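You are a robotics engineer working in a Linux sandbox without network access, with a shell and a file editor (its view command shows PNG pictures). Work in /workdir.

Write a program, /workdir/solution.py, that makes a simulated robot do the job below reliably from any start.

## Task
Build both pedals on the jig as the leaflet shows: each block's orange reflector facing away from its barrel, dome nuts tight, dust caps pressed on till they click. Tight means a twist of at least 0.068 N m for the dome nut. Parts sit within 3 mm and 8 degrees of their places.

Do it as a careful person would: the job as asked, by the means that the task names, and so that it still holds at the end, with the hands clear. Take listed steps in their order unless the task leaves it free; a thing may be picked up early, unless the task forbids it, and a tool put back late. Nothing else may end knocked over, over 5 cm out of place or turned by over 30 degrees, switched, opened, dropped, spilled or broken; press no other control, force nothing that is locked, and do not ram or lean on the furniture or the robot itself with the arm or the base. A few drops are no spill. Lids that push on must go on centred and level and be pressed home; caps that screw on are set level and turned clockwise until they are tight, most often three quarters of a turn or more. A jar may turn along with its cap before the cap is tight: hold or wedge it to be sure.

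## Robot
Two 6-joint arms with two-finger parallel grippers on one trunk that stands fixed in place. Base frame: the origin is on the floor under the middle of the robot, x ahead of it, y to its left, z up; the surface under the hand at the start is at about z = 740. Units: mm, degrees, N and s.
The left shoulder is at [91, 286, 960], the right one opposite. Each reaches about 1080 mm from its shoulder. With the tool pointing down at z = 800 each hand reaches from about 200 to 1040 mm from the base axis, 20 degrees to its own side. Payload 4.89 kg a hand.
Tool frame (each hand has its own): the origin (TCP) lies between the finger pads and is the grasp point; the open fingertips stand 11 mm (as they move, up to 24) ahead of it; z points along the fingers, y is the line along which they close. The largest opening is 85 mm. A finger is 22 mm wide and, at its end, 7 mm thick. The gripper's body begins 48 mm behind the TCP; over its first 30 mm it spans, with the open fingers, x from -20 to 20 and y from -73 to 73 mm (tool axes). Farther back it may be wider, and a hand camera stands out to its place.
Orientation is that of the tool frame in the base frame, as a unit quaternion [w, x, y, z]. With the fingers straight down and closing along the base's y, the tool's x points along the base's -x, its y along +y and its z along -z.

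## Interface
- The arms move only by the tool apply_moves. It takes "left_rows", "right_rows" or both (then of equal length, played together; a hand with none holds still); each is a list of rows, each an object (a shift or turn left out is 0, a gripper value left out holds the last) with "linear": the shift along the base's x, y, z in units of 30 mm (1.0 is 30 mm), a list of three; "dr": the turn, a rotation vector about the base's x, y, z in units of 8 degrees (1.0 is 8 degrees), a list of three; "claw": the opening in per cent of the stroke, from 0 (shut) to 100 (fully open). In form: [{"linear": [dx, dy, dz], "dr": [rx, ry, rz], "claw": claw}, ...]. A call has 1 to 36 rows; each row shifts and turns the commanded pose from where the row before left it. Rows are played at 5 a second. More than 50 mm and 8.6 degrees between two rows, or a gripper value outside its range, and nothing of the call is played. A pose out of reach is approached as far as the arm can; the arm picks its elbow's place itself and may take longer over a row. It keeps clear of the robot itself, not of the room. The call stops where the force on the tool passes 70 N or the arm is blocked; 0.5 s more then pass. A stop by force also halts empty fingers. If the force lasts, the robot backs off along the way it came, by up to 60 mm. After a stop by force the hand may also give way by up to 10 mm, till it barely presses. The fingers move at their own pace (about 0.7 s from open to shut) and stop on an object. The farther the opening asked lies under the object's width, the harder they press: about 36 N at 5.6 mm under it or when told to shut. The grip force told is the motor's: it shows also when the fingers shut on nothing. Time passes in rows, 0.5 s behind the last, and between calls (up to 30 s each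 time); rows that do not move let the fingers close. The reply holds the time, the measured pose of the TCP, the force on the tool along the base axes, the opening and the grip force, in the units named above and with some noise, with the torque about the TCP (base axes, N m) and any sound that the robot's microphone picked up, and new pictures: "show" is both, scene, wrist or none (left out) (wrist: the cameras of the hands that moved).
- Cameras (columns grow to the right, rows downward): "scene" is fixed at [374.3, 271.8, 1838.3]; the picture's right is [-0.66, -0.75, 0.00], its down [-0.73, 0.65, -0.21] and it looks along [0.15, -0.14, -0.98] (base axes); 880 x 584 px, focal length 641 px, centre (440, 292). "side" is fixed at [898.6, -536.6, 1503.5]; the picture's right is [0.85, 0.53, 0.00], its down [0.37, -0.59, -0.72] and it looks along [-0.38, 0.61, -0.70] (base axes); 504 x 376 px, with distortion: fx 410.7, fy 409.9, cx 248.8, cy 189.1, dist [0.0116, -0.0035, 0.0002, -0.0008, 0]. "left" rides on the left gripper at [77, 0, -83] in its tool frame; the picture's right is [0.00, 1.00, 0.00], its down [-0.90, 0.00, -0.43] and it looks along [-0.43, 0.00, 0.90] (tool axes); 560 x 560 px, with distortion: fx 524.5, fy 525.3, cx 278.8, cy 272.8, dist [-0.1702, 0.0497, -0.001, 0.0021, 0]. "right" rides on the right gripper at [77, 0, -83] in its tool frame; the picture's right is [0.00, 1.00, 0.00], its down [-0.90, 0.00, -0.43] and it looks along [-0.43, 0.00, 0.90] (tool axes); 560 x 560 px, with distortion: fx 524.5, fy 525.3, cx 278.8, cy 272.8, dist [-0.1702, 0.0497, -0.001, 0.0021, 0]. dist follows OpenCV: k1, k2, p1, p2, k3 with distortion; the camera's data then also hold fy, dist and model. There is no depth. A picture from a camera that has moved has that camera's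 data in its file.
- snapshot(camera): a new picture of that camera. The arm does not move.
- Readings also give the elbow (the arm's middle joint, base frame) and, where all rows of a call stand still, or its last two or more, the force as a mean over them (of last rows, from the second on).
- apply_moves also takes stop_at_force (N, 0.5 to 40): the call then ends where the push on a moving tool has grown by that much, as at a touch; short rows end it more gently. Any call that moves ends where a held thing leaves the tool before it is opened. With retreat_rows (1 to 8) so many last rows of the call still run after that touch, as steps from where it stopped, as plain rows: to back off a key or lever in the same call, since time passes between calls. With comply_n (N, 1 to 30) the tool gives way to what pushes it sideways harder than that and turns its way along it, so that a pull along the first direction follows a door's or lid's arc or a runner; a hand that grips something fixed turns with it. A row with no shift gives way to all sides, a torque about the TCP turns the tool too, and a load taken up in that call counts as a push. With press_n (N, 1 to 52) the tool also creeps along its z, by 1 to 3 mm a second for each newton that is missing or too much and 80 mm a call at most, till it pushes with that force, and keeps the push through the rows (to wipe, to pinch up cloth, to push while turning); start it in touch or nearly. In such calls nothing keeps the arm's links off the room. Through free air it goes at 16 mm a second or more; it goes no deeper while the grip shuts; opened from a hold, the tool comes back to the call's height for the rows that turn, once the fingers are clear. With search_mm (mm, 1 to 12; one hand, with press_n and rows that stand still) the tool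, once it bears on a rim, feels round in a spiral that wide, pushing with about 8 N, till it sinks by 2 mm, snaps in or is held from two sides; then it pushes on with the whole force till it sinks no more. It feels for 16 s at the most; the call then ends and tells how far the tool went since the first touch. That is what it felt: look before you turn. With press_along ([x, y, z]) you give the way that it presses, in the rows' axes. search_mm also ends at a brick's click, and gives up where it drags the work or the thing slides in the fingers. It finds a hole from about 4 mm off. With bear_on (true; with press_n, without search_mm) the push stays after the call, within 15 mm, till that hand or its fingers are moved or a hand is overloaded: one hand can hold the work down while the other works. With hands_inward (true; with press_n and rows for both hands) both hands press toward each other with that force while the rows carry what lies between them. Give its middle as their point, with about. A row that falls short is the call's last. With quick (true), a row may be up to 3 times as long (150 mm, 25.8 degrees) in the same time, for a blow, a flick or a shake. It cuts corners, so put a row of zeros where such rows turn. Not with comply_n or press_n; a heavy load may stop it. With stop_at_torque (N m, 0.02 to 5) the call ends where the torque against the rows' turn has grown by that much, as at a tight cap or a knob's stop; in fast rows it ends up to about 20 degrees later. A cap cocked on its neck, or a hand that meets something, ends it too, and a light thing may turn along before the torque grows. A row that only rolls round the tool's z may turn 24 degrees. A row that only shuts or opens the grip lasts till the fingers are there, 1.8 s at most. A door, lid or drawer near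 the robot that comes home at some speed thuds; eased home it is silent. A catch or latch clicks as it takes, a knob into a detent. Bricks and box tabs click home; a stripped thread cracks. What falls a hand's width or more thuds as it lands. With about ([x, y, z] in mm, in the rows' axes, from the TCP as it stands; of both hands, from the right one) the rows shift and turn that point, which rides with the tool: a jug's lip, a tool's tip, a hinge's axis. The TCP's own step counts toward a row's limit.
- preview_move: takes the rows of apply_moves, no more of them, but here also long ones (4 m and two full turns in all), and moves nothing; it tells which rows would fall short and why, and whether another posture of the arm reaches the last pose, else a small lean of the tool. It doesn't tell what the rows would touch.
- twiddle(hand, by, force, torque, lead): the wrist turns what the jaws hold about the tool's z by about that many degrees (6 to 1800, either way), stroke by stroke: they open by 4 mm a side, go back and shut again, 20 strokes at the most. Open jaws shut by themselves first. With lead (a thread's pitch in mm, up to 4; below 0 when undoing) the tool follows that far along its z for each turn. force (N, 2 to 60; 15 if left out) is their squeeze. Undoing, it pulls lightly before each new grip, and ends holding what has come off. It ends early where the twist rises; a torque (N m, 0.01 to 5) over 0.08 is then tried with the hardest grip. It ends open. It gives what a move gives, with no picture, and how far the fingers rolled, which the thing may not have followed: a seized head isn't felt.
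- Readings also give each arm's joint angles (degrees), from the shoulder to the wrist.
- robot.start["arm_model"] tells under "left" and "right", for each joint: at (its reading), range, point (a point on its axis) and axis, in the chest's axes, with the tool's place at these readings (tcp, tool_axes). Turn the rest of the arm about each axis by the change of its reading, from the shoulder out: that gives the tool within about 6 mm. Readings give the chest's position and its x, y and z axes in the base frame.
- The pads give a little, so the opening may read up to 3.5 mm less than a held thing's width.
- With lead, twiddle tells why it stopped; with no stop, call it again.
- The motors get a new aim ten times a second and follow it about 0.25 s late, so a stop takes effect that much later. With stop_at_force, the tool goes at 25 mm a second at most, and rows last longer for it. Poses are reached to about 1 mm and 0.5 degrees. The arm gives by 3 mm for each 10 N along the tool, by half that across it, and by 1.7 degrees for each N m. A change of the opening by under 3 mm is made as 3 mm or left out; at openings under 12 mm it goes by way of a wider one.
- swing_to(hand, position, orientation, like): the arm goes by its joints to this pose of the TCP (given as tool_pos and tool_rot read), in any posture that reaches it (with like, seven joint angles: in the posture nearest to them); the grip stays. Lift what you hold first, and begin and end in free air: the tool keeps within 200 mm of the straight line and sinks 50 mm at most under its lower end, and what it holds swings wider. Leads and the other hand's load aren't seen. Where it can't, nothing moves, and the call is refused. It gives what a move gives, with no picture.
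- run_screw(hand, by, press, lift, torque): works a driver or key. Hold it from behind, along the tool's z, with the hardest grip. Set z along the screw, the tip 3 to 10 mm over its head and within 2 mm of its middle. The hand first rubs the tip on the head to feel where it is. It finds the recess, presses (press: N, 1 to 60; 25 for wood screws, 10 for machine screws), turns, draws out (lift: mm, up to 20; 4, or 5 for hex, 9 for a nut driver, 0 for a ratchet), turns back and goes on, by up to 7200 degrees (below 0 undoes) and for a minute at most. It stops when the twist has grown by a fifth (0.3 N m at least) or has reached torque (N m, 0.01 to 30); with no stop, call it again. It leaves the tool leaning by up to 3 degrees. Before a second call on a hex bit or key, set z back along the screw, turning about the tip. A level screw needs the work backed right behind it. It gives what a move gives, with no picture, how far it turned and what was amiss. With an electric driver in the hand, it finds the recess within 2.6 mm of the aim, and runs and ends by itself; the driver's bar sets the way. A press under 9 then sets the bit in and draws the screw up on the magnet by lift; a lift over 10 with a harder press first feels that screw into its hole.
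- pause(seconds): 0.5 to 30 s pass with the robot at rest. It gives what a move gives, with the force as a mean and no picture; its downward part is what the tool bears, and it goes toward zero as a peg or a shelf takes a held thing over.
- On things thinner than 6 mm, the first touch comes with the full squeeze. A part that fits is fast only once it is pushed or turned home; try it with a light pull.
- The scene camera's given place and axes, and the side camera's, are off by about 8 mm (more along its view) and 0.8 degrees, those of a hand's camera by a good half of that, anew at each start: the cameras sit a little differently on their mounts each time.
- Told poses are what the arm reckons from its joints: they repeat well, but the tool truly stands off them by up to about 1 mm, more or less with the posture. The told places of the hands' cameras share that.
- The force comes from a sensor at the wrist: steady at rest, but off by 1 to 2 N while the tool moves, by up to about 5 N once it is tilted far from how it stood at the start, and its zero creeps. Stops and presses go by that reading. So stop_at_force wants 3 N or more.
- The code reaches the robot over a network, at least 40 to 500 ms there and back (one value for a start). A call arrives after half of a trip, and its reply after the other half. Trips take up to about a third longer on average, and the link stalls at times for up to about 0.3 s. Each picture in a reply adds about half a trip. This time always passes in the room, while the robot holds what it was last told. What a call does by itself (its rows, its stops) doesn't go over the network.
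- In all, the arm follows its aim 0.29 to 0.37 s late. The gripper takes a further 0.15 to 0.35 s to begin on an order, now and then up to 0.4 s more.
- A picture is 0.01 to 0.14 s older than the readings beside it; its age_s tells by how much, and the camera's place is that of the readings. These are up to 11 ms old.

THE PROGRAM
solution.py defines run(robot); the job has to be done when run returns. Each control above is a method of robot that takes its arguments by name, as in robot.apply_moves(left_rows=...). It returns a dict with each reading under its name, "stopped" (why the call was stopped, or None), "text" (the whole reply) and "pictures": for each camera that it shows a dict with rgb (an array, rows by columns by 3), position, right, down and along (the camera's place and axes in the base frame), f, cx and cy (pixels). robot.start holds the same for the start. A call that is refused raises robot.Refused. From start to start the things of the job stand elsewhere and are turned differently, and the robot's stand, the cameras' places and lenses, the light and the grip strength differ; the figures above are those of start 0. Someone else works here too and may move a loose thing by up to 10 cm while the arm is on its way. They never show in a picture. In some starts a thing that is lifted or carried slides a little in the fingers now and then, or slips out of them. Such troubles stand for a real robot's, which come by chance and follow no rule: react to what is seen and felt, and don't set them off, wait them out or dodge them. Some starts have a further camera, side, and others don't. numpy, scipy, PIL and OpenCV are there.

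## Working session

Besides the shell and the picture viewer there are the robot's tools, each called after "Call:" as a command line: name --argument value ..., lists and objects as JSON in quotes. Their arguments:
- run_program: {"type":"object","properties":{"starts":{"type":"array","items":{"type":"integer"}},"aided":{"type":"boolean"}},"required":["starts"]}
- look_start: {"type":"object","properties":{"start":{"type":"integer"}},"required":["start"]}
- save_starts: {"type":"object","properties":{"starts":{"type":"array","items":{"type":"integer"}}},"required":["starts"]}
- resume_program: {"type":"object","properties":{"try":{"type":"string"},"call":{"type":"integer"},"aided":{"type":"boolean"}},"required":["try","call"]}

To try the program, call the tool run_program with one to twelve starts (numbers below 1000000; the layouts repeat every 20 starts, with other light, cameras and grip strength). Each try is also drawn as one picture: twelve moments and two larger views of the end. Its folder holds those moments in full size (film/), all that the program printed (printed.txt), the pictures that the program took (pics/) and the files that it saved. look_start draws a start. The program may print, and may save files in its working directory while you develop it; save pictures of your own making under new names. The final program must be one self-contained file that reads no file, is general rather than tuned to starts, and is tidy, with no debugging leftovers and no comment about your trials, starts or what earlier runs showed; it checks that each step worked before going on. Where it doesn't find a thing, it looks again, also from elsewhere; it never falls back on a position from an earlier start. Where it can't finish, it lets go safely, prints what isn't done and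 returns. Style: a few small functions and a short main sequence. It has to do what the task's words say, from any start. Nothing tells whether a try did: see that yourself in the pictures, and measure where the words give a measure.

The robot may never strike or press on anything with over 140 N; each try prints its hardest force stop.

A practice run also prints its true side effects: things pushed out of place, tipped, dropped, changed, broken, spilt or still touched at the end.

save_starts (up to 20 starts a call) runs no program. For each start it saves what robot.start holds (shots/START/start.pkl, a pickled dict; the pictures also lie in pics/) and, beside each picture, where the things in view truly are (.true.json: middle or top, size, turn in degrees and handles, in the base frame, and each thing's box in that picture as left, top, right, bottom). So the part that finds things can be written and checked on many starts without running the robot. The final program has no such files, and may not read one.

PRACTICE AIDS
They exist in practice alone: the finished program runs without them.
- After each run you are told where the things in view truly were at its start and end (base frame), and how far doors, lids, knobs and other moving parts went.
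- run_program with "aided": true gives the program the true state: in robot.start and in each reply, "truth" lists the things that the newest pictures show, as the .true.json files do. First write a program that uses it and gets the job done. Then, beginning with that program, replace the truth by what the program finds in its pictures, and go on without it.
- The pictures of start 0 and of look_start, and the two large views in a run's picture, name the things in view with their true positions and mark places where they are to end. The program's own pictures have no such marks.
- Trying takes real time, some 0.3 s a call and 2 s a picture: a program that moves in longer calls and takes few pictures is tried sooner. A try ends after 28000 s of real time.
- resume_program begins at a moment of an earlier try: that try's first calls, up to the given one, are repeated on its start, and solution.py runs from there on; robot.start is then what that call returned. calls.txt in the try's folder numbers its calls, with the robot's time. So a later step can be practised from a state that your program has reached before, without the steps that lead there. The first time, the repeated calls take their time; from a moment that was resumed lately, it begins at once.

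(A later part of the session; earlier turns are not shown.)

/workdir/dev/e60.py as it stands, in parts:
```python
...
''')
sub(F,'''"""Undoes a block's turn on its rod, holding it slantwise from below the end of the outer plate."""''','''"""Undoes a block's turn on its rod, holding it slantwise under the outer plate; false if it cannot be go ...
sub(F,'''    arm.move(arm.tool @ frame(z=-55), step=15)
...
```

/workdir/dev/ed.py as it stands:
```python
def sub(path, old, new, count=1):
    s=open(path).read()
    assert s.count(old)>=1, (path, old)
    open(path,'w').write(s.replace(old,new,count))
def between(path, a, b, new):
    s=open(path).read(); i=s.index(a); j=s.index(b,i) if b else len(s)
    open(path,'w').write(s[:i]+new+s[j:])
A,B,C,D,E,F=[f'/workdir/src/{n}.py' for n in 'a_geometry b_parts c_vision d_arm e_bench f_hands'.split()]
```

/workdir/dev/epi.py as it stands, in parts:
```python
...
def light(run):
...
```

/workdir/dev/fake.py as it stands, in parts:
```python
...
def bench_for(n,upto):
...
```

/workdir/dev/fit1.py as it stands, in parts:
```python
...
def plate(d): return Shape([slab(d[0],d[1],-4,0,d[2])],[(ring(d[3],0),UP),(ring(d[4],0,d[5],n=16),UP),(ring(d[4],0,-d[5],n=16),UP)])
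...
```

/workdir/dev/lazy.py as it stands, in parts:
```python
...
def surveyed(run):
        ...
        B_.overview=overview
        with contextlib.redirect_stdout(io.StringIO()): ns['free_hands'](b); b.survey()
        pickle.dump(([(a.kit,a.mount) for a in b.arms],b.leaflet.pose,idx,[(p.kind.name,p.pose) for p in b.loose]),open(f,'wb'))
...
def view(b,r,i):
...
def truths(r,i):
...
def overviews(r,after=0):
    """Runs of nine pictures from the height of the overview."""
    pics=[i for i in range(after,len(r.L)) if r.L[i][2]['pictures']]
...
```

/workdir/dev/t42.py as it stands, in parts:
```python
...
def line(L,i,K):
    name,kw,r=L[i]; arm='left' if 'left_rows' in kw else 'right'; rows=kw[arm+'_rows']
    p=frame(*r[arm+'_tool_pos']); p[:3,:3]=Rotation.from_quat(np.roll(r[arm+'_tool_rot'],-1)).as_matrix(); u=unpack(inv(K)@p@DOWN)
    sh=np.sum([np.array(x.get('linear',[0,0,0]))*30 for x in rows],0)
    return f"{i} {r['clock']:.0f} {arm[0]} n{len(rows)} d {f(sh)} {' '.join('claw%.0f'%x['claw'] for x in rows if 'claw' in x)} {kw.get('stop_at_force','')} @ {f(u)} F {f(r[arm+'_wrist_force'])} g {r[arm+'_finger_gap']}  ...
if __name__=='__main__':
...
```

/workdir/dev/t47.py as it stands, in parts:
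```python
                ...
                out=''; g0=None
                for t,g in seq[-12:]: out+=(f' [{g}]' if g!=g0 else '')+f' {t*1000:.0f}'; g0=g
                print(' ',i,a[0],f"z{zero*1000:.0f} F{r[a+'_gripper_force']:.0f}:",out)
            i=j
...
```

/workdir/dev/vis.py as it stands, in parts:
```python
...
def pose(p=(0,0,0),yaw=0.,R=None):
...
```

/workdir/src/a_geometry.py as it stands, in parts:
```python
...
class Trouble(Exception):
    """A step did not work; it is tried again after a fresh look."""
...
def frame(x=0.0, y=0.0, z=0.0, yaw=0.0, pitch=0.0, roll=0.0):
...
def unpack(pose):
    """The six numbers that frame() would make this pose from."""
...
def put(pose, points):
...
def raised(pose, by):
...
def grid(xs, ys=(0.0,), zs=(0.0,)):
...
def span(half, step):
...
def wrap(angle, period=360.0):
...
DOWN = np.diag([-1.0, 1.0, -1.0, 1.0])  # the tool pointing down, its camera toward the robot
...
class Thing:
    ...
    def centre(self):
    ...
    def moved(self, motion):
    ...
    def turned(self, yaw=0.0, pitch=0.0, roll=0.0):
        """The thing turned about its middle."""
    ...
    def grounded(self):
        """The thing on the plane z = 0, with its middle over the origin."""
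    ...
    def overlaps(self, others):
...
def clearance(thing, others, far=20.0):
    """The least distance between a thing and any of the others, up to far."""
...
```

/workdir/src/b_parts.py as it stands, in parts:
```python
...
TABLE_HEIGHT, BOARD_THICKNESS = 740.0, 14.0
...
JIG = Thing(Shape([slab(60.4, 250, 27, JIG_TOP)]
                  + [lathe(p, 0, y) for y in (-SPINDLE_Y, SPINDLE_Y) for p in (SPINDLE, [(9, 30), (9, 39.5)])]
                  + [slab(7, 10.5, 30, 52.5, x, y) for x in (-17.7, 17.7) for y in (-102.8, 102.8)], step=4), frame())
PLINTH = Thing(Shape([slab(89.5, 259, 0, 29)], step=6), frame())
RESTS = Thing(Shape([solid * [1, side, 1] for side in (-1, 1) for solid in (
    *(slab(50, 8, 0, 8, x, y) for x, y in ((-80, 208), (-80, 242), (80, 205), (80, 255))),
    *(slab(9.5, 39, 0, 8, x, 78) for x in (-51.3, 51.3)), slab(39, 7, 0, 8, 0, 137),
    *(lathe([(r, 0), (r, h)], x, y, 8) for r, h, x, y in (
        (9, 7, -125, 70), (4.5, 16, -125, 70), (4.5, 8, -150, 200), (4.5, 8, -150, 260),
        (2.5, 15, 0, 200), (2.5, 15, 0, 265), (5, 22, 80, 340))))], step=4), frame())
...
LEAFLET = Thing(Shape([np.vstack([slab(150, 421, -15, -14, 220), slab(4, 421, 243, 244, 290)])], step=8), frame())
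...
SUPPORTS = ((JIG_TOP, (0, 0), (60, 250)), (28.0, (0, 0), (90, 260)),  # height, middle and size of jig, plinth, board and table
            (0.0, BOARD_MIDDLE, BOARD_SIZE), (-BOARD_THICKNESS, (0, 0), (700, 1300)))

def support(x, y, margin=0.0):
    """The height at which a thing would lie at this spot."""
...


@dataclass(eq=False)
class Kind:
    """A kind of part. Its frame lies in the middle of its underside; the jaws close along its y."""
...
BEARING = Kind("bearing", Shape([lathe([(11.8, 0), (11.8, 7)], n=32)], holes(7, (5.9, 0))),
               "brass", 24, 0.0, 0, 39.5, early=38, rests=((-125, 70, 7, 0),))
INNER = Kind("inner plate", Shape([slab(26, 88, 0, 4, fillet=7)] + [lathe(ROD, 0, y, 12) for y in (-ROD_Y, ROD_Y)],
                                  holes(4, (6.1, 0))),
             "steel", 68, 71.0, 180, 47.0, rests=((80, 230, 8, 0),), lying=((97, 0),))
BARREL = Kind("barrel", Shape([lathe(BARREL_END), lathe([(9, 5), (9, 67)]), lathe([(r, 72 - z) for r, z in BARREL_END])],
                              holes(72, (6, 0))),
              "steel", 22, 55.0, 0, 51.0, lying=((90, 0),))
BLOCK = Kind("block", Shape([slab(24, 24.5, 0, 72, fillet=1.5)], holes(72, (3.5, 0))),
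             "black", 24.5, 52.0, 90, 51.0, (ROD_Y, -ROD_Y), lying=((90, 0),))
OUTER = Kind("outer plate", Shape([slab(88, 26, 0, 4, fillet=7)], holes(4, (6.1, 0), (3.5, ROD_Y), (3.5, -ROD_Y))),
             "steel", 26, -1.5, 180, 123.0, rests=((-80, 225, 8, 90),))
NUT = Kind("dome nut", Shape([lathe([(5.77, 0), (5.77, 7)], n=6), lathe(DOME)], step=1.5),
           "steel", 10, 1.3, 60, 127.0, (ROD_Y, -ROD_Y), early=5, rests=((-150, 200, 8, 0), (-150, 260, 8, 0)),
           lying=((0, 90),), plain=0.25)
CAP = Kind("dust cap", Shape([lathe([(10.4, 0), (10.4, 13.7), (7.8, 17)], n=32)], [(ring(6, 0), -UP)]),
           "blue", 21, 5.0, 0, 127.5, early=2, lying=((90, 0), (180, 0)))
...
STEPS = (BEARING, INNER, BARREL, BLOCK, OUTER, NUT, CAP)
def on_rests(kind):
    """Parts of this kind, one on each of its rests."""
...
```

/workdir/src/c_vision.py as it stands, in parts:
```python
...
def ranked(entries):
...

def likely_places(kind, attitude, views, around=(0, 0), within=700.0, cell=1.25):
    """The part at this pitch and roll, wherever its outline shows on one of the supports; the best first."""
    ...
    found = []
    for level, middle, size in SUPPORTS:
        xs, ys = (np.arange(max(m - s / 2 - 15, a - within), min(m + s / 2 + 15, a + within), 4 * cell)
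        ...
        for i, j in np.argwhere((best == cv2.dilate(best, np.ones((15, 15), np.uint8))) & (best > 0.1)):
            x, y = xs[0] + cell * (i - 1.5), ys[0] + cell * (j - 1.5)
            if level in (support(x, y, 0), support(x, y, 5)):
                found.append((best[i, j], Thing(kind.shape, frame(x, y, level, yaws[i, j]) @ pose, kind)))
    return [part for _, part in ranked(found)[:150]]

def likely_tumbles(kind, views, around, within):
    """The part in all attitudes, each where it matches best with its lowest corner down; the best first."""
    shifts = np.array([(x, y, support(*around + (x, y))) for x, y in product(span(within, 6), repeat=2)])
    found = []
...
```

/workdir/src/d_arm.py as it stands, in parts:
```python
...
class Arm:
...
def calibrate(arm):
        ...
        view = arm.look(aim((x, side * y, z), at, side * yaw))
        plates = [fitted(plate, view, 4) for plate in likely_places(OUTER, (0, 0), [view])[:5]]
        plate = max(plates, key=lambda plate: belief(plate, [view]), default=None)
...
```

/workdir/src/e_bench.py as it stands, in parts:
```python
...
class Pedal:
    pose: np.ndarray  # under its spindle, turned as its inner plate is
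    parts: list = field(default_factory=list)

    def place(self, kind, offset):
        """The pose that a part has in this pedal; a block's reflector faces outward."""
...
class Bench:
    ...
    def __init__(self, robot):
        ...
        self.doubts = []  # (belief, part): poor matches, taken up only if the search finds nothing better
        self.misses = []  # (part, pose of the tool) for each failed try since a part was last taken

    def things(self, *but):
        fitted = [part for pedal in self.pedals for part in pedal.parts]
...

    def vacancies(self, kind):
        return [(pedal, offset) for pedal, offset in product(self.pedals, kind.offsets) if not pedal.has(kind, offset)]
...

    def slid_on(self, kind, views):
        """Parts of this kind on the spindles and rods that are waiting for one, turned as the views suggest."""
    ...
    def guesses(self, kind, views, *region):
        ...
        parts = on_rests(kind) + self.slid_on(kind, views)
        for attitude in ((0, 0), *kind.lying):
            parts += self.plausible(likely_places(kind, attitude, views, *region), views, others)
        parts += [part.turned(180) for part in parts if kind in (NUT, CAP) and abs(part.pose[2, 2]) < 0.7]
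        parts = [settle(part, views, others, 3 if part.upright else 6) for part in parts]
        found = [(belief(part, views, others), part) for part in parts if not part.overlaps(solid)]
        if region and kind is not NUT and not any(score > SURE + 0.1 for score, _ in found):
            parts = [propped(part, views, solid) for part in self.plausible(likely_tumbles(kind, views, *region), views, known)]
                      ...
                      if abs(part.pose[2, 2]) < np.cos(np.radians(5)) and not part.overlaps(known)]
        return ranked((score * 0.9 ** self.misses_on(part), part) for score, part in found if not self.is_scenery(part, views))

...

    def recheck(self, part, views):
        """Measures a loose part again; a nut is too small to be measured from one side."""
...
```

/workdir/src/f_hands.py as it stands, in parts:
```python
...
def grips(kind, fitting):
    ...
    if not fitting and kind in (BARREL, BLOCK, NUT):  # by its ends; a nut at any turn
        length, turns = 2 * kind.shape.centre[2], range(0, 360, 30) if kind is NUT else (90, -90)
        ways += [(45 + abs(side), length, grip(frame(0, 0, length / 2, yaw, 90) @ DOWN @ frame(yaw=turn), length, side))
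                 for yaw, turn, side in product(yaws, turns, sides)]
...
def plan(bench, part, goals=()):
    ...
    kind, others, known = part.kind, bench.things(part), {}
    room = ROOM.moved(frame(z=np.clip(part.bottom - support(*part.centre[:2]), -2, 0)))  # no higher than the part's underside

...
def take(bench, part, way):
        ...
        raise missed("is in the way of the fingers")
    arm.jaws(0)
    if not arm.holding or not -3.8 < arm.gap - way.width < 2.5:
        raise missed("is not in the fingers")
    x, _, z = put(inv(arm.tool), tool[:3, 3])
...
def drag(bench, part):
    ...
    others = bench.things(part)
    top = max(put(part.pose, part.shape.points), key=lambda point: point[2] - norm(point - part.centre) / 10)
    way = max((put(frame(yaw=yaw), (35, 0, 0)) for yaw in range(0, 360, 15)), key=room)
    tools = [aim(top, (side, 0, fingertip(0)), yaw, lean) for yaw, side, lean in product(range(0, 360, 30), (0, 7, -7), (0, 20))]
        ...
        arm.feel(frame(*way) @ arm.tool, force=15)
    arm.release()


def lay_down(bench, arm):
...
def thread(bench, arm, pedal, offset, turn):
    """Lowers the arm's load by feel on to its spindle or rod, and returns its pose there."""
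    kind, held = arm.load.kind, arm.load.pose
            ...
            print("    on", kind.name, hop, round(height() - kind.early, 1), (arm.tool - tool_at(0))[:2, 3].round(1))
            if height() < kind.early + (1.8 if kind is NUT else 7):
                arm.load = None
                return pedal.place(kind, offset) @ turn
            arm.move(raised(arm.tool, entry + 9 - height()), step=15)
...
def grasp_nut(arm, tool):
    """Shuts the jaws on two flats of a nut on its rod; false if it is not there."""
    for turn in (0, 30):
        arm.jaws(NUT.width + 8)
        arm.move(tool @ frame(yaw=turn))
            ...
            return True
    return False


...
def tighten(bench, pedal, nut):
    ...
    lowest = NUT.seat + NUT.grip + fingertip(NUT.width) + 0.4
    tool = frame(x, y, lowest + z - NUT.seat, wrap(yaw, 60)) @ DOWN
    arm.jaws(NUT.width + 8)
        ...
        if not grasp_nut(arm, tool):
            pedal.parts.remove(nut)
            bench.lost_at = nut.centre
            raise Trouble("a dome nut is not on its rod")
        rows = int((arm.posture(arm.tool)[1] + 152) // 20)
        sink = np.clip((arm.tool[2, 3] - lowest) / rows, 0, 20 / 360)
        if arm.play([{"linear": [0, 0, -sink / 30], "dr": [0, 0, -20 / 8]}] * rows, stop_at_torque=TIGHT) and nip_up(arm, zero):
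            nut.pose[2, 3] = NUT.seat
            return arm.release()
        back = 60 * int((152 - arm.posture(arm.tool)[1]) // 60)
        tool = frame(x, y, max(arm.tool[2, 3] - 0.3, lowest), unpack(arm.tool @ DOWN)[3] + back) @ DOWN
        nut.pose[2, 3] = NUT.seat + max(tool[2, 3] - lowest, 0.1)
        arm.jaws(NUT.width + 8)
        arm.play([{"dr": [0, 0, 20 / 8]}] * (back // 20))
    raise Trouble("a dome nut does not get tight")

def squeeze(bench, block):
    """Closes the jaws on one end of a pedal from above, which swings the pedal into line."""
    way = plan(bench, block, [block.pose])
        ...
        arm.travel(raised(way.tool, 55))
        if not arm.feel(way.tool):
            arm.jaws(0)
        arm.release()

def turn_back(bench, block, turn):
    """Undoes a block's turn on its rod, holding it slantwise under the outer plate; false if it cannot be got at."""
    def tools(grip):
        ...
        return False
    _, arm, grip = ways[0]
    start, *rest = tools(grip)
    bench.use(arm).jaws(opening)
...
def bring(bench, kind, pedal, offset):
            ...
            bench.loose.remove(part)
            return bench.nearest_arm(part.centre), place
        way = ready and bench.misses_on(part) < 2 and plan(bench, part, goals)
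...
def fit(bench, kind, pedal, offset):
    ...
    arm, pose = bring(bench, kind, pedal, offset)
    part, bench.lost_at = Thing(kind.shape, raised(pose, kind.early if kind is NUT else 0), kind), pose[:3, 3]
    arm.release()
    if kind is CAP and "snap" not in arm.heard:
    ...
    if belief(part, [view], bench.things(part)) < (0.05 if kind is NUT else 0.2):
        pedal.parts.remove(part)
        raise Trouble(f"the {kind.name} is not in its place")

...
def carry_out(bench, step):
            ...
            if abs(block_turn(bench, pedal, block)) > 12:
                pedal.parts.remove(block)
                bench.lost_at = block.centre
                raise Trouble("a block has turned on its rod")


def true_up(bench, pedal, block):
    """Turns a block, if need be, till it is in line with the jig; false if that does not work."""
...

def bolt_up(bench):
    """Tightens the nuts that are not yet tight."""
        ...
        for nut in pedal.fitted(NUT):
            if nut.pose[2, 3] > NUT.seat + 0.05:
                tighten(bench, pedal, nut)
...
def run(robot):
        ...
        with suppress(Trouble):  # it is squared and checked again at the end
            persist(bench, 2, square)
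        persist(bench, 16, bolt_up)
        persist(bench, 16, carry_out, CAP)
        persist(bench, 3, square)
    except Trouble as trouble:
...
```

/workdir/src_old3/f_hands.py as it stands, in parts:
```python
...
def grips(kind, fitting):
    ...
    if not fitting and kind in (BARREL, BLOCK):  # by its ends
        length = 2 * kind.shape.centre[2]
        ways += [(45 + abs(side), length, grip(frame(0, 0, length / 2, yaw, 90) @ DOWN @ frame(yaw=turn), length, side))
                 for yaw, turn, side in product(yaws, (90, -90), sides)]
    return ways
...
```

```bash
cd /workdir/dev; cp -r ../src ../src_old4; cat > e64.py <<'E'
from ed import *
# supports
between(B,'def support(x, y, margin=0.0):','@dataclass(eq=False)\nclass Kind','''def over(spot, middle, size, margin=0.0):
    return (abs(np.subtract(spot, middle)) < np.divide(size, 2) + margin).all()


def support(spot):
    """The height at which a thing would lie at this spot."""
    return next((level for level, middle, size in SUPPORTS if over(spot, middle, size)), -BOARD_THICKNESS)


''')
sub(C,'def likely_places(kind, attitude, views, around=(0, 0), within=700.0, cell=1.25):','def likely_places(kind, attitude, views, supports, around=(0, 0), within=700.0, cell=1.25):')
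sub(C,'    for level, middle, size in SUPPORTS:','    for level, middle, size in supports:')
sub(C,'''            x, y = xs[0] + cell * (i - 1.5), ys[0] + cell * (j - 1.5)
            if level in (support(x, y, 0), support(x, y, 5)):
                found.append((best[i, j], Thing(kind.shape, frame(x, y, level, yaws[i, j]) @ pose, kind)))''','''            spot = xs[0] + cell * (i - 1.5), ys[0] + cell * (j - 1.5)
            if level >= support(spot) and over(spot, middle, size, 5):
                found.append((best[i, j], Thing(kind.shape, frame(*spot, level, yaws[i, j]) @ pose, kind)))''')
sub(C,'support(*around + (x, y))','support(around + (x, y))')
sub(D,'likely_places(OUTER, (0, 0), [view])','likely_places(OUTER, (0, 0), [view], SUPPORTS)')
sub(F,'support(*part.centre[:2])','support(part.centre[:2])')
sub(E,'''        for attitude in ((0, 0), *kind.lying):
            parts += self.plausible(likely_places(kind, attitude, views, *region), views, others)
''','''        plates = [(NUT.seat, pedal.spindle, (26, 88)) for pedal in self.pedals if pedal.fitted(OUTER)]
        for attitude, supports in product(((0, 0), *kind.lying), (SUPPORTS, plates)):
            parts += self.plausible(likely_places(kind, attitude, views, supports, *region), views, others)
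''')
# empty pegs
sub(E,'''        self.misses = []  # (part, pose of the tool) for each failed try since a part was last taken
''','''        self.misses = []  # (part, pose of the tool) for each failed try since a part was last taken
        self.emptied = []  # the nuts that have left their pegs
''')
sub(E,'''    def vacancies(self, kind):''','''    def trust(self, part):
        """Under 1 where the fingers have missed before, and on an empty peg, which looks much like a nut."""
        return 0.9 ** self.misses_on(part) * (0.55 if part.overlaps(self.emptied) else 1.0)

    def vacancies(self, kind):''')
sub(E,'ranked((score * 0.9 ** self.misses_on(part), part) for','ranked((score * self.trust(part), part) for')
sub(F,'''    arm.jaws(0)
    if not arm.holding or not -3.8 < arm.gap - way.width < 2.5:''','''    arm.jaws(0)
    bench.emptied += [nut for nut in on_rests(NUT) if kind is NUT and nut.overlaps([part])]
    if not arm.holding or not -3.8 < arm.gap - way.width < 2.5:''')
# grips and dragging
sub(F,'''        length, turns = 2 * kind.shape.centre[2], range(0, 360, 30) if kind is NUT else (90, -90)
''','''        length = 2 * kind.shape.centre[2]
        yaws, turns = (yaws, yaws) if kind is NUT else (np.arange(0, 360, 7.5), (90, -90))
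''')
sub(F,'''    top = max(put(part.pose, part.shape.points), key=lambda point: point[2] - norm(point - part.centre) / 10)
''','''    points = put(part.pose, part.shape.points)
    top = points[points[:, 2] > points[:, 2].max() - 1].mean(0)
''')
# nuts
sub(F,'(1.8 if kind is NUT else 7)','(1.55 if kind is NUT else 7)')
sub(F,'''"""Lowers the arm's load by feel on to its spindle or rod, and returns its pose there."""''','''"""Lowers the arm's load by feel on to its spindle or rod, and returns the pose where it is let go."""''')
sub(F,'''                arm.load = None
                return pedal.place(kind, offset) @ turn''','''                arm.load = None
                return raised(pedal.place(kind, offset) @ turn, kind.early)''')
sub(F,'''    for turn in (0, 30):
        arm.jaws(NUT.width + 8)''','''    for turn in (0, 30, 15, -15):
        arm.jaws(NUT.width + 8)''')
sub(F,'''            pedal.parts.remove(nut)
            bench.lost_at = nut.centre
            raise Trouble("a dome nut is not on its rod")
''','''            break
''')
sub(F,'''            nut.pose[2, 3] = NUT.seat
            return arm.release()''','''            nut.pose[2, 3] = NUT.seat
            pedal.tight.append(nut)
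            return arm.release()''')
sub(F,'nut.pose[2, 3] = NUT.seat + max(tool[2, 3] - lowest, 0.1)','nut.pose[2, 3] = NUT.seat + tool[2, 3] - lowest')
sub(F,'''    raise Trouble("a dome nut does not get tight")''','''    raise bench.disown(pedal, nut, "does not screw on to its rod")''')
sub(F,'tool = frame(x, y, lowest + z - NUT.seat, wrap(yaw, 60)) @ DOWN','tool = frame(x, y, lowest + max(z - NUT.seat, 0), wrap(yaw, 60)) @ DOWN')
sub(F,'if nut.pose[2, 3] > NUT.seat + 0.05:','if nut not in pedal.tight:')
sub(E,'''    parts: list = field(default_factory=list)
''','''    parts: list = field(default_factory=list)
    tight: list = field(default_factory=list)  # those of its nuts that have been nipped up
''')
sub(E,'''    def recheck(self, part, views):''','''    def disown(self, pedal, part, why):
        """Counts a fitted part as missing again, so that it is looked for; returns the trouble to raise."""
        pedal.parts.remove(part)
        self.lost_at = part.centre
        return Trouble(f"the {part.kind.name} {why}")

    def recheck(self, part, views):''')
sub(F,'return bench.nearest_arm(part.centre), place','return bench.nearest_arm(part.centre), raised(place, part.pose[2, 3] - kind.seat)')
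sub(F,'''    part, bench.lost_at = Thing(kind.shape, raised(pose, kind.early if kind is NUT else 0), kind), pose[:3, 3]
''','''    if kind is not NUT:
        pose[2, 3] = kind.seat
    part, bench.lost_at = Thing(kind.shape, pose, kind), pose[:3, 3]
''')
sub(F,'''        pedal.parts.remove(part)
        raise Trouble(f"the {kind.name} is not in its place")''','''        raise bench.disown(pedal, part, "is not in its place")''')
sub(F,'''                pedal.parts.remove(block)
                bench.lost_at = block.centre
                raise Trouble("a block has turned on its rod")''','''                raise bench.disown(pedal, block, "has turned on its rod")''')
# squaring
sub(F,'''        if not arm.feel(way.tool):
            arm.jaws(0)
''','''        for gap in () if arm.feel(way.tool) else (33, 28, 0):
            arm.jaws(gap)
''')
sub(F,'''"""Closes the jaws on one end of a pedal from above, which swings the pedal into line."""''','''"""Closes the jaws little by little on one end of a pedal, which swings the pedal into line."""''')
sub(F,'''"""Undoes a block's turn on its rod, holding it slantwise under the outer plate; false if it cannot be got at."""''','''"""Undoes a block's turn on its rod, holding it slantwise from below the end of the outer plate."""''')
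sub(F,'''        return False
    _, arm, grip = ways[0]''','''        return
    _, arm, grip = ways[0]''')
sub(F,'''    arm.release()
    return True
''','''    arm.release()
''')
between(F,'def true_up(bench, pedal, block):','def bolt_up(bench):','''def true_up(bench, pedal):
    """Lines the pedal and its blocks up with the jig, asking a little less each time; false if that fails."""
    blocks = pedal.fitted(BLOCK)
    for limit in (4.5, 5, 6, 7):
        pedal.shift(frame(*pedal.pose[:3, 3]) @ inv(pedal.pose))
        for block in blocks:
            squeeze(bench, block)
        turns = [block_turn(bench, pedal, block) for block in blocks]
        yaw = unpack(pedal.pose)[3]
        askew = [(block, turn) for block, turn in zip(blocks, turns) if max(abs(turn), abs(turn + yaw)) > limit]
        if not askew and abs(yaw) < limit / 2:
            return True
        for block, turn in askew:
            if np.isfinite(turn):
                turn_back(bench, block, turn)
    return False


def square(bench):
    if not all([true_up(bench, pedal) for pedal in bench.pedals]):
        raise Trouble("a pedal or one of its blocks is out of line")


''')
sub(F,'''            persist(bench, 2, square)''','''            persist(bench, 1, square)''')
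sub(F,'''        persist(bench, 3, square)''','''        persist(bench, 2, square)''')
E
python e64.py; grep -n "support(" ../src/*.py | cut -c1-150
cat > t69.py <<'E'
from fake import *
rng=np.random.default_rng(2)
for lay in (15,12):
    f,b=bench_for(lay,BARREL)
    for kind,att in ((BLOCK,(90,0)),(BARREL,(90,0)),(INNER,(97,0)),(OUTER,(0,0)),(CAP,(90,0)),(CAP,(180,0)),(NUT,(0,90)),(BEARING,(0,0))):
        bad=[]; n=0
        while n<14:
            x,y=rng.uniform(150,320),rng.uniform(-520,520)
            part=Thing(kind.shape,frame(0,0,0,rng.uniform(0,360),*att),kind).grounded().moved(frame(x,y,support((x,y))))
            if clearance(part,[LEAFLET],10)<8: continue
            n+=1; b.loose=[part]
            if not plan(b,part): bad.append((int(x),int(y)))
        print(lay,kind.name,att,len(bad),bad,flush=True)
f,b=bench_for(15,BARREL); part=Thing(BLOCK.shape,frame(247,297,-2,9,89,-78),BLOCK); b.loose=[part]; w=plan(b,part); print(w and (w.width,unpack(w.tool@DOWN)))
E
export OMP_NUM_THREADS=1 OPENBLAS_NUM_THREADS=1; timeout 550 python t69.py
```

```text
../src/b_parts.py:32:def support(spot):
../src/c_vision.py:243:            if level >= support(spot) and over(spot, middle, size, 5):
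../src/c_vision.py:250:    shifts = np.array([(x, y, support(around + (x, y))) for x, y in product(span(within, 6), repeat=2)])
../src/f_hands.py:64:    room = ROOM.moved(frame(z=np.clip(part.bottom - support(part.centre[:2]), -2, 0)))  # no higher than the part's underside
15 block (90, 0) 0 []
15 barrel (90, 0) 0 []
15 inner plate (97, 0) 3 [(271, -273), (301, 474), (318, 482)]
15 outer plate (0, 0) 8 [(255, -354), (201, -461), (224, -289), (312, 287), (288, 434), (262, -287), (172, -327), (298, -310)]
15 dust cap (90, 0) 1 [(319, 65)]
15 dust cap (180, 0) 0 []
15 dome nut (0, 90) 2 [(315, -420), (264, -232)]
15 bearing (0, 0) 0 []
12 block (90, 0) 2 [(313, -327), (317, -301)]
12 barrel (90, 0) 0 []
12 inner plate (97, 0) 1 [(299, -382)]
12 outer plate (0, 0) 5 [(246, -289), (317, 428), (296, 311), (188, -257), (229, -326)]
12 dust cap (90, 0) 3 [(292, 257), (298, 231), (275, 244)]
12 dust cap (180, 0) 1 [(318, -236)]
12 dome nut (0, 90) 4 [(307, -499), (309, -322), (273, 231), (313, -265)]
12 bearing (0, 0) 3 [(317, 483), (293, -298), (319, -376)]
(np.float64(72.0), array([241.74, 333.29,   7.13,  -3.16, -38.48,   0.27]))
```

```bash
cd /workdir/dev; export OMP_NUM_THREADS=1 OPENBLAS_NUM_THREADS=1; sed -i "s/ns\['free_hands'\](b); b.survey()/ns['free_hands'](b); getattr(b,'locate',int)(); b.survey()/" lazy.py; cat > t70.py <<'E'
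from lazy import *
run,after,drop=sys.argv[1],int(sys.argv[2]),float(sys.argv[3]); b,r=surveyed(run); L=r.L
pics=[i for i in range(after,len(L)) if L[i][2]['pictures']]
yaw=[wrap(unpack(t.pose)[3]-90,180) for t in sorted([t for i in pics[:3] for t in truths(r,i) if t.kind is OUTER],key=lambda t:-t.centre[1])]
for p,y in zip(b.pedals,(yaw[0],yaw[-1])):
    p.shift(p.pose@frame(yaw=y)@inv(p.pose)); p.parts=[Thing(k.shape,p.place(k,o),k) for k in STEPS[:-1] for o in k.offsets]
    p.parts=[t for t in p.parts if not (t.kind is NUT and abs(t.centre[1]-drop)<5)]
b.emptied=on_rests(NUT); b.loose=[]
print([t.centre.round() for t in truths(r,pics[0]) if t.kind is NUT])
def report(name,G): print(name,[(round(s,2),*p.centre.round().astype(int).tolist(),'up' if p.upright else 'lie') for s,p in G[:5]],flush=True)
t0=time.time(); report('near',b.guesses(NUT,[view(b,r,i) for i in pics[:3]],np.array([0,drop]),162)); print(round(time.time()-t0),'s')
for ov in overviews(r,after)[:2]: report('over',b.guesses(NUT,[view(b,r,i) for i in ov]))
E
(python t70.py 018_start132 664 -44 > /tmp/a.txt 2>&1; python t70.py 018_start136 868 -106 >> /tmp/a.txt 2>&1) & python t70.py 018_start123 673 44 > /tmp/b.txt 2>&1; wait; cat /tmp/a.txt /tmp/b.txt | sed 's/np.float64//g' | cut -c1-260
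```

```text
[array([  2., 106., 133.]), array([ -4.,  44., 133.]), array([ -4., -56., 132.])]
near [((0.5), -3, -56, 132, 'lie'), ((0.31), -4, -116, 134, 'up'), ((0.29), 133, -166, 6, 'up'), ((0.25), -3, 87, 132, 'lie'), ((0.23), -3, 88, 132, 'lie')]
8 s
over [((0.33), 19, -89, 39, 'up'), ((0.33), -10, -114, 134, 'up'), ((0.3), -7, -38, 132, 'lie'), ((0.29), -7, -55, 132, 'lie'), ((0.28), 55, -124, 7, 'up')]
over [((0.31), -10, -114, 134, 'up'), ((0.3), -7, -38, 132, 'lie'), ((0.28), -6, -55, 132, 'lie'), ((0.27), -7, -55, 132, 'lie'), ((0.26), -2, -56, 132, 'lie')]
[array([  2., 105., 133.]), array([ -4.,  44., 133.]), array([  2., -44., 133.])]
near [((0.29), 0, -35, 133, 'up'), ((0.23), 55, -119, 7, 'up'), ((0.22), 137, -45, 5, 'lie'), ((0.22), 137, -75, 5, 'lie'), ((0.22), 5, 34, 134, 'up')]
7 s
[array([  1., 106., 133.]), array([ -4.,  44., 133.]), array([ -1., -44., 139.])]
near [((0.39), 8, -112, 133, 'up'), ((0.32), 0, 118, 133, 'up'), ((0.26), 10, -42, 132, 'lie'), ((0.24), 5, 202, 7, 'up'), ((0.24), 2, 118, 132, 'lie')]
7 s
over [((0.36), -9, 45, 133, 'up'), ((0.26), -11, 90, 132, 'lie'), ((0.25), 76, -48, 5, 'lie'), ((0.24), -11, -47, 132, 'lie'), ((0.23), -12, -40, 132, 'lie')]
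over [((0.26), -12, -41, 132, 'lie'), ((0.25), -11, 88, 132, 'lie'), ((0.25), -12, -46, 132, 'lie'), ((0.23), 73, -47, 6, 'up'), ((0.19), -205, 242, 5, 'lie')]
```

```bash
cd /workdir/dev; export OMP_NUM_THREADS=1 OPENBLAS_NUM_THREADS=1; cat > e65.py <<'E'
from ed import *
between(E,'    def slid_on(self, kind, views):','        if region and kind is not NUT','''    def slid_on(self, kind, places, views):
        """Parts of this kind on the spindles or rods of these places, turned as the views suggest."""
        parts = [Thing(kind.shape, raised(place, height), kind) for place, height in product(places, {0, kind.early})]
        turns, others = span(kind.period / 2, 5), self.things()
        return [settle(scan(part, [part.turned(turn).pose for turn in turns], grid([0]), views, others), views, others)
                for part in parts]

    def guesses(self, kind, views, *region):
        """How a part of this kind may lie, by what the views show: (belief, part), the best first."""
        others, solid, known = self.things(), self.things(RESTS), self.things(RESTS, JIG, PLINTH)
        places = [pedal.place(kind, offset) for pedal, offset in self.vacancies(kind) if pedal.ready_for(kind)]
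        beside_rods = [(kind.seat, place[:2, 3], (18, 34)) for place in places if kind is NUT]
        parts = on_rests(kind)
        for attitude, supports in product(((0, 0), *kind.lying), (SUPPORTS, beside_rods)):
            parts += self.plausible(likely_places(kind, attitude, views, supports, *region), views, others)
        parts += [part.turned(180) for part in parts if kind in (NUT, CAP) and abs(part.pose[2, 2]) < 0.7]
        parts = [settle(part, views, others, 3 if part.upright else 6) for part in parts]
        parts = [part for part in parts if not part.overlaps(solid)] + self.slid_on(kind, places, views)
        found = [(belief(part, views, others), part) for part in parts]
''')
E
python e65.py; (python t70.py 018_start132 664 -44 > /tmp/a.txt 2>&1; python t70.py 018_start136 868 -106 >> /tmp/a.txt 2>&1) & (python t70.py 018_start123 673 44 > /tmp/b.txt 2>&1; python t70.py 018_start122 709 44 >> /tmp/b.txt 2>&1); wait; cat /tmp/a.txt /tmp/b.txt | sed 's/np.float64//g' | cut -c1-260; cat t30.py | head -40; cat inject.py
```

```text
[array([  2., 106., 133.]), array([ -4.,  44., 133.]), array([ -4., -56., 132.])]
near [((0.5), -3, -56, 132, 'lie'), ((0.29), 133, -166, 6, 'up'), ((0.27), 0, -55, 133, 'up'), ((0.21), 2, -46, 134, 'up'), ((0.2), 13, -45, 133, 'up')]
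6 s
over [((0.33), 19, -89, 39, 'up'), ((0.32), -7, -39, 132, 'lie'), ((0.28), 55, -124, 7, 'up'), ((0.26), -12, -39, 133, 'up'), ((0.25), -3, -38, 132, 'lie')]
over [((0.29), -7, -38, 132, 'lie'), ((0.25), -2, -38, 132, 'lie'), ((0.23), 85, 60, 5, 'lie'), ((0.22), 80, 59, 5, 'lie'), ((0.22), 76, 59, 6, 'up')]
[array([  2., 105., 133.]), array([ -4.,  44., 133.]), array([  2., -44., 133.])]
near [((0.52), -4, -106, 133, 'up'), ((0.23), 55, -119, 7, 'up'), ((0.22), 137, -45, 5, 'lie'), ((0.22), 137, -75, 5, 'lie'), ((0.21), 137, -50, 5, 'lie')]
5 s
[array([  1., 106., 133.]), array([ -4.,  44., 133.]), array([ -1., -44., 139.])]
near [((0.48), -3, 44, 133, 'up'), ((0.24), 5, 202, 7, 'up'), ((0.22), 13, -119, 38, 'up'), ((0.19), 71, -49, 5, 'lie'), ((0.18), 142, -16, -9, 'lie')]
5 s
over [((0.4), -4, 44, 134, 'up'), ((0.25), 76, -48, 5, 'lie'), ((0.22), -6, 45, 138, 'up'), ((0.19), 73, -47, 6, 'up'), ((0.18), -150, 199, 15, 'up')]
over [((0.36), -4, 44, 134, 'up'), ((0.23), 73, -47, 6, 'up'), ((0.19), -205, 242, 5, 'lie'), ((0.19), -150, 199, 15, 'up'), ((0.18), -205, 242, 5, 'lie')]
[array([  1., 106., 133.]), array([ -4.,  44., 133.]), array([ -0., -44., 139.])]
near [((0.52), -4, 44, 134, 'up'), ((0.22), 141, 40, -9, 'lie'), ((0.21), 73, -50, 5, 'lie'), ((0.2), 141, 41, -9, 'lie'), ((0.19), 141, -30, -9, 'lie')]
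6 s
over [((0.4), -6, 44, 133, 'up'), ((0.37), -7, 45, 138, 'up'), ((0.31), 76, -48, 5, 'lie'), ((0.24), -13, 65, 132, 'lie'), ((0.2), 73, -48, 6, 'up')]
over [((0.41), -7, 45, 138, 'up'), ((0.4), -3, 44, 134, 'up'), ((0.3), 77, -48, 5, 'lie'), ((0.24), -13, 64, 132, 'lie'), ((0.23), 74, -4, 6, 'up')]
"""guesses() + planner on the deliberate drops of run 012"""
from drops import *
import drops, t8
from t8 import sequence
t8.__dict__.update({k:v for k,v in globals().items() if k in t8.__dict__ and k not in ('sequence','__name__','relay')})
names=sys.argv[1].split(','); total=0
for n,d in enumerate(DROPS):
    if 'centre' not in d or not any(k in d['name'] for k in names) or d['centre'][2]<-20: continue
    b,V=views_of(d); C=drops._open[d['run']][1]; kind=KINDS[d['name']]; total+=1
    for a in b.arms: a.__dict__.pop('travel',None)
    T=[t for i in d['close'] for t in truth_at(d['run'],C,i)]; b.loose=[]
    for t in T:
        if t.upright and norm(t.centre-d['centre'])>6 and not t.overlaps(b.loose): b.loose.append(t)
    f=f'cache/ex{n}.pkl'
    if not os.path.exists(f):
        extra=[p for p in on_rests(NUT) if kind is NUT and norm(p.centre-d['centre'])>6 and not p.overlaps(b.loose)]; b.loose+=extra
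        score,part=[*[g for g in b.guesses(kind,V,(d['centre']+[7,-9,0])[:2],42) if norm(g[1].centre-d['centre'])<70],(0,None)][0]; pickle.dump((score,part and part.pose),open(f,'wb'))
        for p in extra: b.loose.remove(p)
    score,r=pickle.load(open(f,'rb'))
    if r is None or score<kind.plain: print(n,d['run'][-2:],d['name'],'unseen',round(score,2),d['centre'],d['tilt'],flush=True); continue
    part=Thing(kind.shape,r,kind); tilt=np.degrees(np.arccos(part.pose[2,2])); e=part.centre-d['centre']
    dt=min(abs(tilt-d['tilt']),abs(180-tilt-d['tilt']) if kind not in (CAP,NUT,INNER) else 99)
    b.loose=[t for t in b.loose if abs(t.centre[0])>10 or t.centre[2]<40]+[part]; t0=time.time()
    for p in b.pedals: p.parts=[Thing(k.shape,p.place(k,o),k) for k in STEPS[:STEPS.index(kind)] for o in k.offsets]
    res=sequence(b,part,b.pedals[0].place(kind,kind.offsets[0]))
    for p in b.pedals: p.parts=[]
    wrong=norm(e)>3 or dt>6
    if wrong or score<kind.plain+.12 or any(k in res for k in ('NONE','/sh','/E','UNREACH')) or '-v' in sys.argv: print(n,f"{score:.2f} t{d['tilt']:.0f}",'WRONG %s %d'%(e.round(),tilt) if wrong else '',d['centre'].astype(int).tolist(),re.sub(r'->\(.*? tilt (\d+) .*?\)',r'>\1',res),f'{time.time()-t0:.0f}s',flush=True)
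print(total,'drops')


# ---- development only: drops parts on purpose, to exercise the recovery
_thread, _dropped, _persist, _tighten, _carry_out = thread, [], persist, tighten, carry_out
PLANS = {"full": {}, "early": {INNER: 5, BARREL: 2, BEARING: 1}, "middle": {BLOCK: 2, OUTER: 3}, "late": {NUT: 3, CAP: 3}}


def _mode(bench):
    return MODES.get(tuple(bench.arms[0].robot.start["left_tool_pos"]), "full")


def persist(bench, tries, step, *details):
    if _mode(bench) == "full":
        return _persist(bench, tries, step, *details)
    if step is bolt_up or step is square:
        return None
    if step is carry_out and STEPS.index(details[0]) > max(map(STEPS.index, PLANS[_mode(bench)])):
        return None
    return _persist(bench, tries + (20 if step is carry_out else 0), step, *details)


def thread(bench, arm, pedal, offset, turn):
    kind = arm.load.kind
    key = (kind.name, offset, pedal.pose[1, 3] > 0)
    rng = np.random.default_rng(abs(int(bench.arms[0].robot.start["left_tool_pos"][0] * 10)) * 1000 + len(_dropped))
    if _dropped.count(key) < PLANS[_mode(bench)].get(kind, 0):
        _dropped.append(key)
        target = raised(pedal.place(kind, offset) @ turn, SPINDLE_TOP - kind.seat + 30) @ inv(arm.load.pose)
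        rows = []
        arm.play = lambda r, **k: rows.extend(r)
        arm.travel(target, hanging(kind))
        del arm.play
        at = int(rng.integers(2, len(rows) + 1))
        rows[at - 1]["claw"] = min(100, 100 * (arm.gap + 12) / 85)
        arm.play(rows[:at + 2])
        arm.play([{}] * 3)
        arm.jaws(0)
        print("DROP", kind.name, at, len(rows), unpack(arm.tool)[:3].round())
        raise Trouble("injected")
    return _thread(bench, arm, pedal, offset, turn)
```

```bash
cd /workdir/dev; export OMP_NUM_THREADS=1 OPENBLAS_NUM_THREADS=1; cat > e66.py <<'E'
from ed import *
sub(F,'for turn in (0, 30, 15, -15):','for turn in (0, 30, 15, 45):')
sub(F,'''        for gap in () if arm.feel(way.tool) else (33, 28, 0):
            arm.jaws(gap)
''','''        if not arm.feel(way.tool):
            for gap in (33, 28, 0):
                arm.jaws(gap)
''')
sub(F,'return bench.nearest_arm(part.centre), raised(place, part.pose[2, 3] - kind.seat)','return bench.nearest_arm(part.centre), part.pose if kind is NUT else place')
sub(F,'''    if kind is not NUT:
        pose[2, 3] = kind.seat
    part, bench''','''    part, bench''')
sub(F,'return raised(pedal.place(kind, offset) @ turn, kind.early)','return raised(pedal.place(kind, offset) @ turn, kind.early if kind is NUT else 0)')
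sub(F,'and returns the pose where it is let go."""','and returns the pose in which it will rest there."""')
E
python e66.py; grep -h "  tight" ../runs/018_*/log.txt | awk '{printf "%s/%s ",$2,$3}'; echo; sed -n '/^def grasp_nut/,/^def squeeze/p' ../src/f_hands.py; python - <<'E'
from t67 import *
# strokes per nut and the torque trace of the weakest ones
for s in (120,125,126,129,137):
    L=light(f'018_start{s}'); n=0; o=[]
    for i,(nm,kw,r) in enumerate(L):
        if 'stop_at_torque' in kw: o.append('S' if r['stopped'] else '-')
        if r['pictures'] and o and o[-1]!=' ': o.append(' ')
    print(s,''.join(o))
E
```

```text
0.117/11.2 0.102/11.2 0.13/9.9 0.115/11.2 0.108/11.7 0.115/11.2 0.139/10.5 0.124/11.3 0.133/10.5 0.135/10.5 0.127/10.5 0.117/11.7 0.112/11.7 0.101/11.7 0.129/10.8 0.13/10.8 0.129/10.5 0.103/11.2 0.113/11.2 0.114/11.2 0.115/11.6 0.092/11.6 0.1/11.6 0.103/11.2 0.099/11.2 0.105/11.2 0.101/11.2 
def grasp_nut(arm, tool):
    """Shuts the jaws on two flats of a nut on its rod; false if it is not there."""
    for turn in (0, 30, 15, 45):
        arm.jaws(NUT.width + 8)
        arm.move(tool @ frame(yaw=turn))
        arm.jaws(0)
        if NUT.width - 2.5 < arm.gap < NUT.width + 0.8:
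            return True
    return False


def twist(arm, readings):
    """The torque on the hand about the vertical, as the mean of several readings."""
    torques = []
    for _ in range(readings):
        arm.play([])
        torques.append(arm.read("torque")[2])
    return np.mean(torques)


def nip_up(arm, zero):
    """Turns on in small steps; true once the twist is nearly twice what is asked, or prises the jaws apart."""
    twists = [0.0] * 4
    for _ in range(int(min(20, (arm.posture(arm.tool)[1] + 165) // 4))):
        arm.play([{"dr": [0, 0, -4 / 8]}])
        twists.append(twist(arm, 3) - zero)
        if np.mean(twists[-4:]) > 1.85 * TIGHT or arm.gap > NUT.width + 1.1:
            print("  tight", np.convolve(twists, np.ones(4) / 4).max().round(3), arm.gap)
            return True
    return False


def tighten(bench, pedal, nut):
    """Runs the nut down stroke by stroke, and nips it up when the twist rises."""
    arm = bench.nearest_arm(nut.centre)
    look_over(bench, arm, pedal, 0)
    x, y, z, yaw = unpack(nut.pose)[:4]
    lowest = NUT.seat + NUT.grip + fingertip(NUT.width) + 0.4
    tool = frame(x, y, lowest + max(z - NUT.seat, 0), wrap(yaw, 60)) @ DOWN
    arm.jaws(NUT.width + 8)
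    arm.travel(raised(tool, 25))
    arm.feel(tool)
    zero = twist(arm, 8)
    for _ in range(14):
        if not grasp_nut(arm, tool):
            break
        rows = int((arm.posture(arm.tool)[1] + 152) // 20)
        sink = np.clip((arm.tool[2, 3] - lowest) / rows, 0, 20 / 360)
        if arm.play([{"linear": [0, 0, -sink / 30], "dr": [0, 0, -20 / 8]}] * rows, stop_at_torque=TIGHT) and nip_up(arm, zero):
            nut.pose[2, 3] = NUT.seat
            pedal.tight.append(nut)
            return arm.release()
        back = 60 * int((152 - arm.posture(arm.tool)[1]) // 60)
        tool = frame(x, y, max(arm.tool[2, 3] - 0.3, lowest), unpack(arm.tool @ DOWN)[3] + back) @ DOWN
        nut.pose[2, 3] = NUT.seat + tool[2, 3] - lowest
        arm.jaws(NUT.width + 8)
        arm.play([{"dr": [0, 0, 20 / 8]}] * (back // 20))
    raise bench.disown(pedal, nut, "does not screw on to its rod")


def squeeze(bench, block):
120 --------SS ----SSSSS-S ------S--S ---------S 
125 --------S ---------S ---------S ---------S 
126 -------S -------S ---------S ---------S 
129 ---------S ---------S ---------S -----S---S 
137 ---------S ---------S ---------S ---------S 
```

```bash
cd /workdir/dev; cat > t71.py <<'E'
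from t42 import *
for run in sys.argv[1:]:
    L=light(run); K=kit(int(run.split('start')[1])); i=0; print(run)
    while i<len(L):
        n,kw,r=L[i]
        if 'stop_at_torque' in kw and r['stopped']:
            a='left' if 'left_rows' in kw else 'right'; j=i+1; seq=[]
            z=max(k for k in range(i) if 'stop_at_force' in L[k][1]); zero=np.mean([L[k][2][a+'_torque'][2] for k in range(z+1,z+9)])
            def nut(r):
                p=np.array(r[a+'_tool_pos']); t=min([t for t in r['truth'] if t['name']=='dome nut'],key=lambda t:norm(np.subtract(t['centre'],p))); return t if norm(np.subtract(t['centre'],p))<30 else None
            while L[j][1].get(a+'_rows')==[{'dr':[0,0,-0.5]}]:
                t=L[j+3][2].get('truth') and nut(L[j+3][2])
                seq.append((np.mean([L[k][2][a+'_torque'][2] for k in (j+1,j+2,j+3)])-zero,L[j+3][2][a+'_finger_gap'],t and t['yaw'])); j+=4
            done=L[j+1][1].get(a+'_rows',[{}])[0].get('dr')!=[0,0,2.5]
            out=''; g0=None
            for t,g,y in seq[-11:]: out+=(f' [{g}]' if g!=g0 else '')+f' {t*1000:.0f}'+(f'@{y:.0f}' if y is not None and done else ''); g0=g
            print(' ',i,a[0],'DONE' if done else 'no',f"z{zero*1000:.0f} F{r[a+'_gripper_force']:.0f}:",out)
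            i=j
        i+=1
E
python t71.py 018_start120 018_start129 018_start137 | cut -c1-170
```

```text
018_start120
  501 l no z-1 F33:  [9.9] 11 11 -9 31 1 1 31 21 25 11 18
  586 l DONE z-1 F33:  [9.9] 95@-166 71@-170 81@-174 [10.6] 95@-177 88@179 105@176 121@172 131@169 [10.9] 108@168 108@167 [11.2] 98@167
  689 l no z2 F32:  [9.9] 34 44 31 38 47 24 18 41 48 44 48
  774 l no z2 F33:  [9.9] 38 54 51 38 51 41 51 47 34 48 38
  859 l no z2 F32:  [9.9] 28 24 1 14 28 -12 21 31 11 21 18
  944 l no z2 F33:  [9.9] -16 -16 -12 -12 -2 -16 1 -9 -9 -9 8
  1029 l no z2 F33:  [9.9] 8 -2 21 18 -9 18 24 34 34 34 14
  1119 l DONE z2 F33:  [9.9] 51@-169 51@-172 51@-176 84@-179 [10.6] 81@177 101@174 101@170 97@167 [10.9] 108@167 94@166 [11.2] 88@165
  1220 l no z-5 F33:  [9.9] -5 -2 8 15 2 8 5 22 -12 -12 18
  1315 l DONE z-5 F33:  [9.9] 12@-29 32@-33 -2@-37 62@-40 48@-44 88@-48 65@-52 102@-55 125@-59 155@-63 138@-66
  1443 l DONE z-8 F32:  [9.9] 8 91 [10.6] 68 91 111 118 [10.9] 111 121 [11.2] 101
018_start129
  552 l DONE z6 F42:  [9.9] 80@-166 67@-170 90@-174 57@-177 107@179 [10.5] 97@176 107@172 114@169 134@165 144@162 [10.8] 124@161
  668 l DONE z1 F41:  [9.9] 55@-172 35@-175 75@-179 75@178 [10.5] 99@174 92@171 59@167 122@164 122@161 139@157 [10.8] 135@156
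  784 l DONE z-14 F42:  [9.9] 57@-39 67@-42 74@-46 84@-50 80@-53 107@-57 [10.5] 107@-61 114@-64 130@-68 137@-71 134@-74
  884 r no z-31 F42:  [9.9] 21 21 -12 11 -2 -22 -9 11 -2 11 8
  984 r DONE z-31 F42:  [9.9] 91 81 71 [10.5] 85 101 85 111 108 [10.8] 81 111 [11.2] 108
018_start137
  483 l DONE z20 F34:  [10.1] 50@-176 [10.4] 70@-178 83@178 90@175 100@172 110@168 [10.8] 113@167 73@166 [11.2] 113@166
  583 l DONE z31 F35:  [10.1] 45@-169 39@-173 55@-176 [10.4] 89@-180 82@177 105@173 95@170 105@167 [10.8] 89@166 89@165 [11.2] 89@165
  695 l DONE z29 F35:  [10.1] 61@-49 55@-53 [10.4] 58@-56 75@-60 98@-62 88@-66 118@-70 [10.8] 115@-70 45@-71 95@-73 [11.2] 98@-74
  815 r DONE z15 F35:  [10.1] 42 52 58 75 [10.4] 72 88 108 112 [10.8] 92 92 [11.2] 98
```

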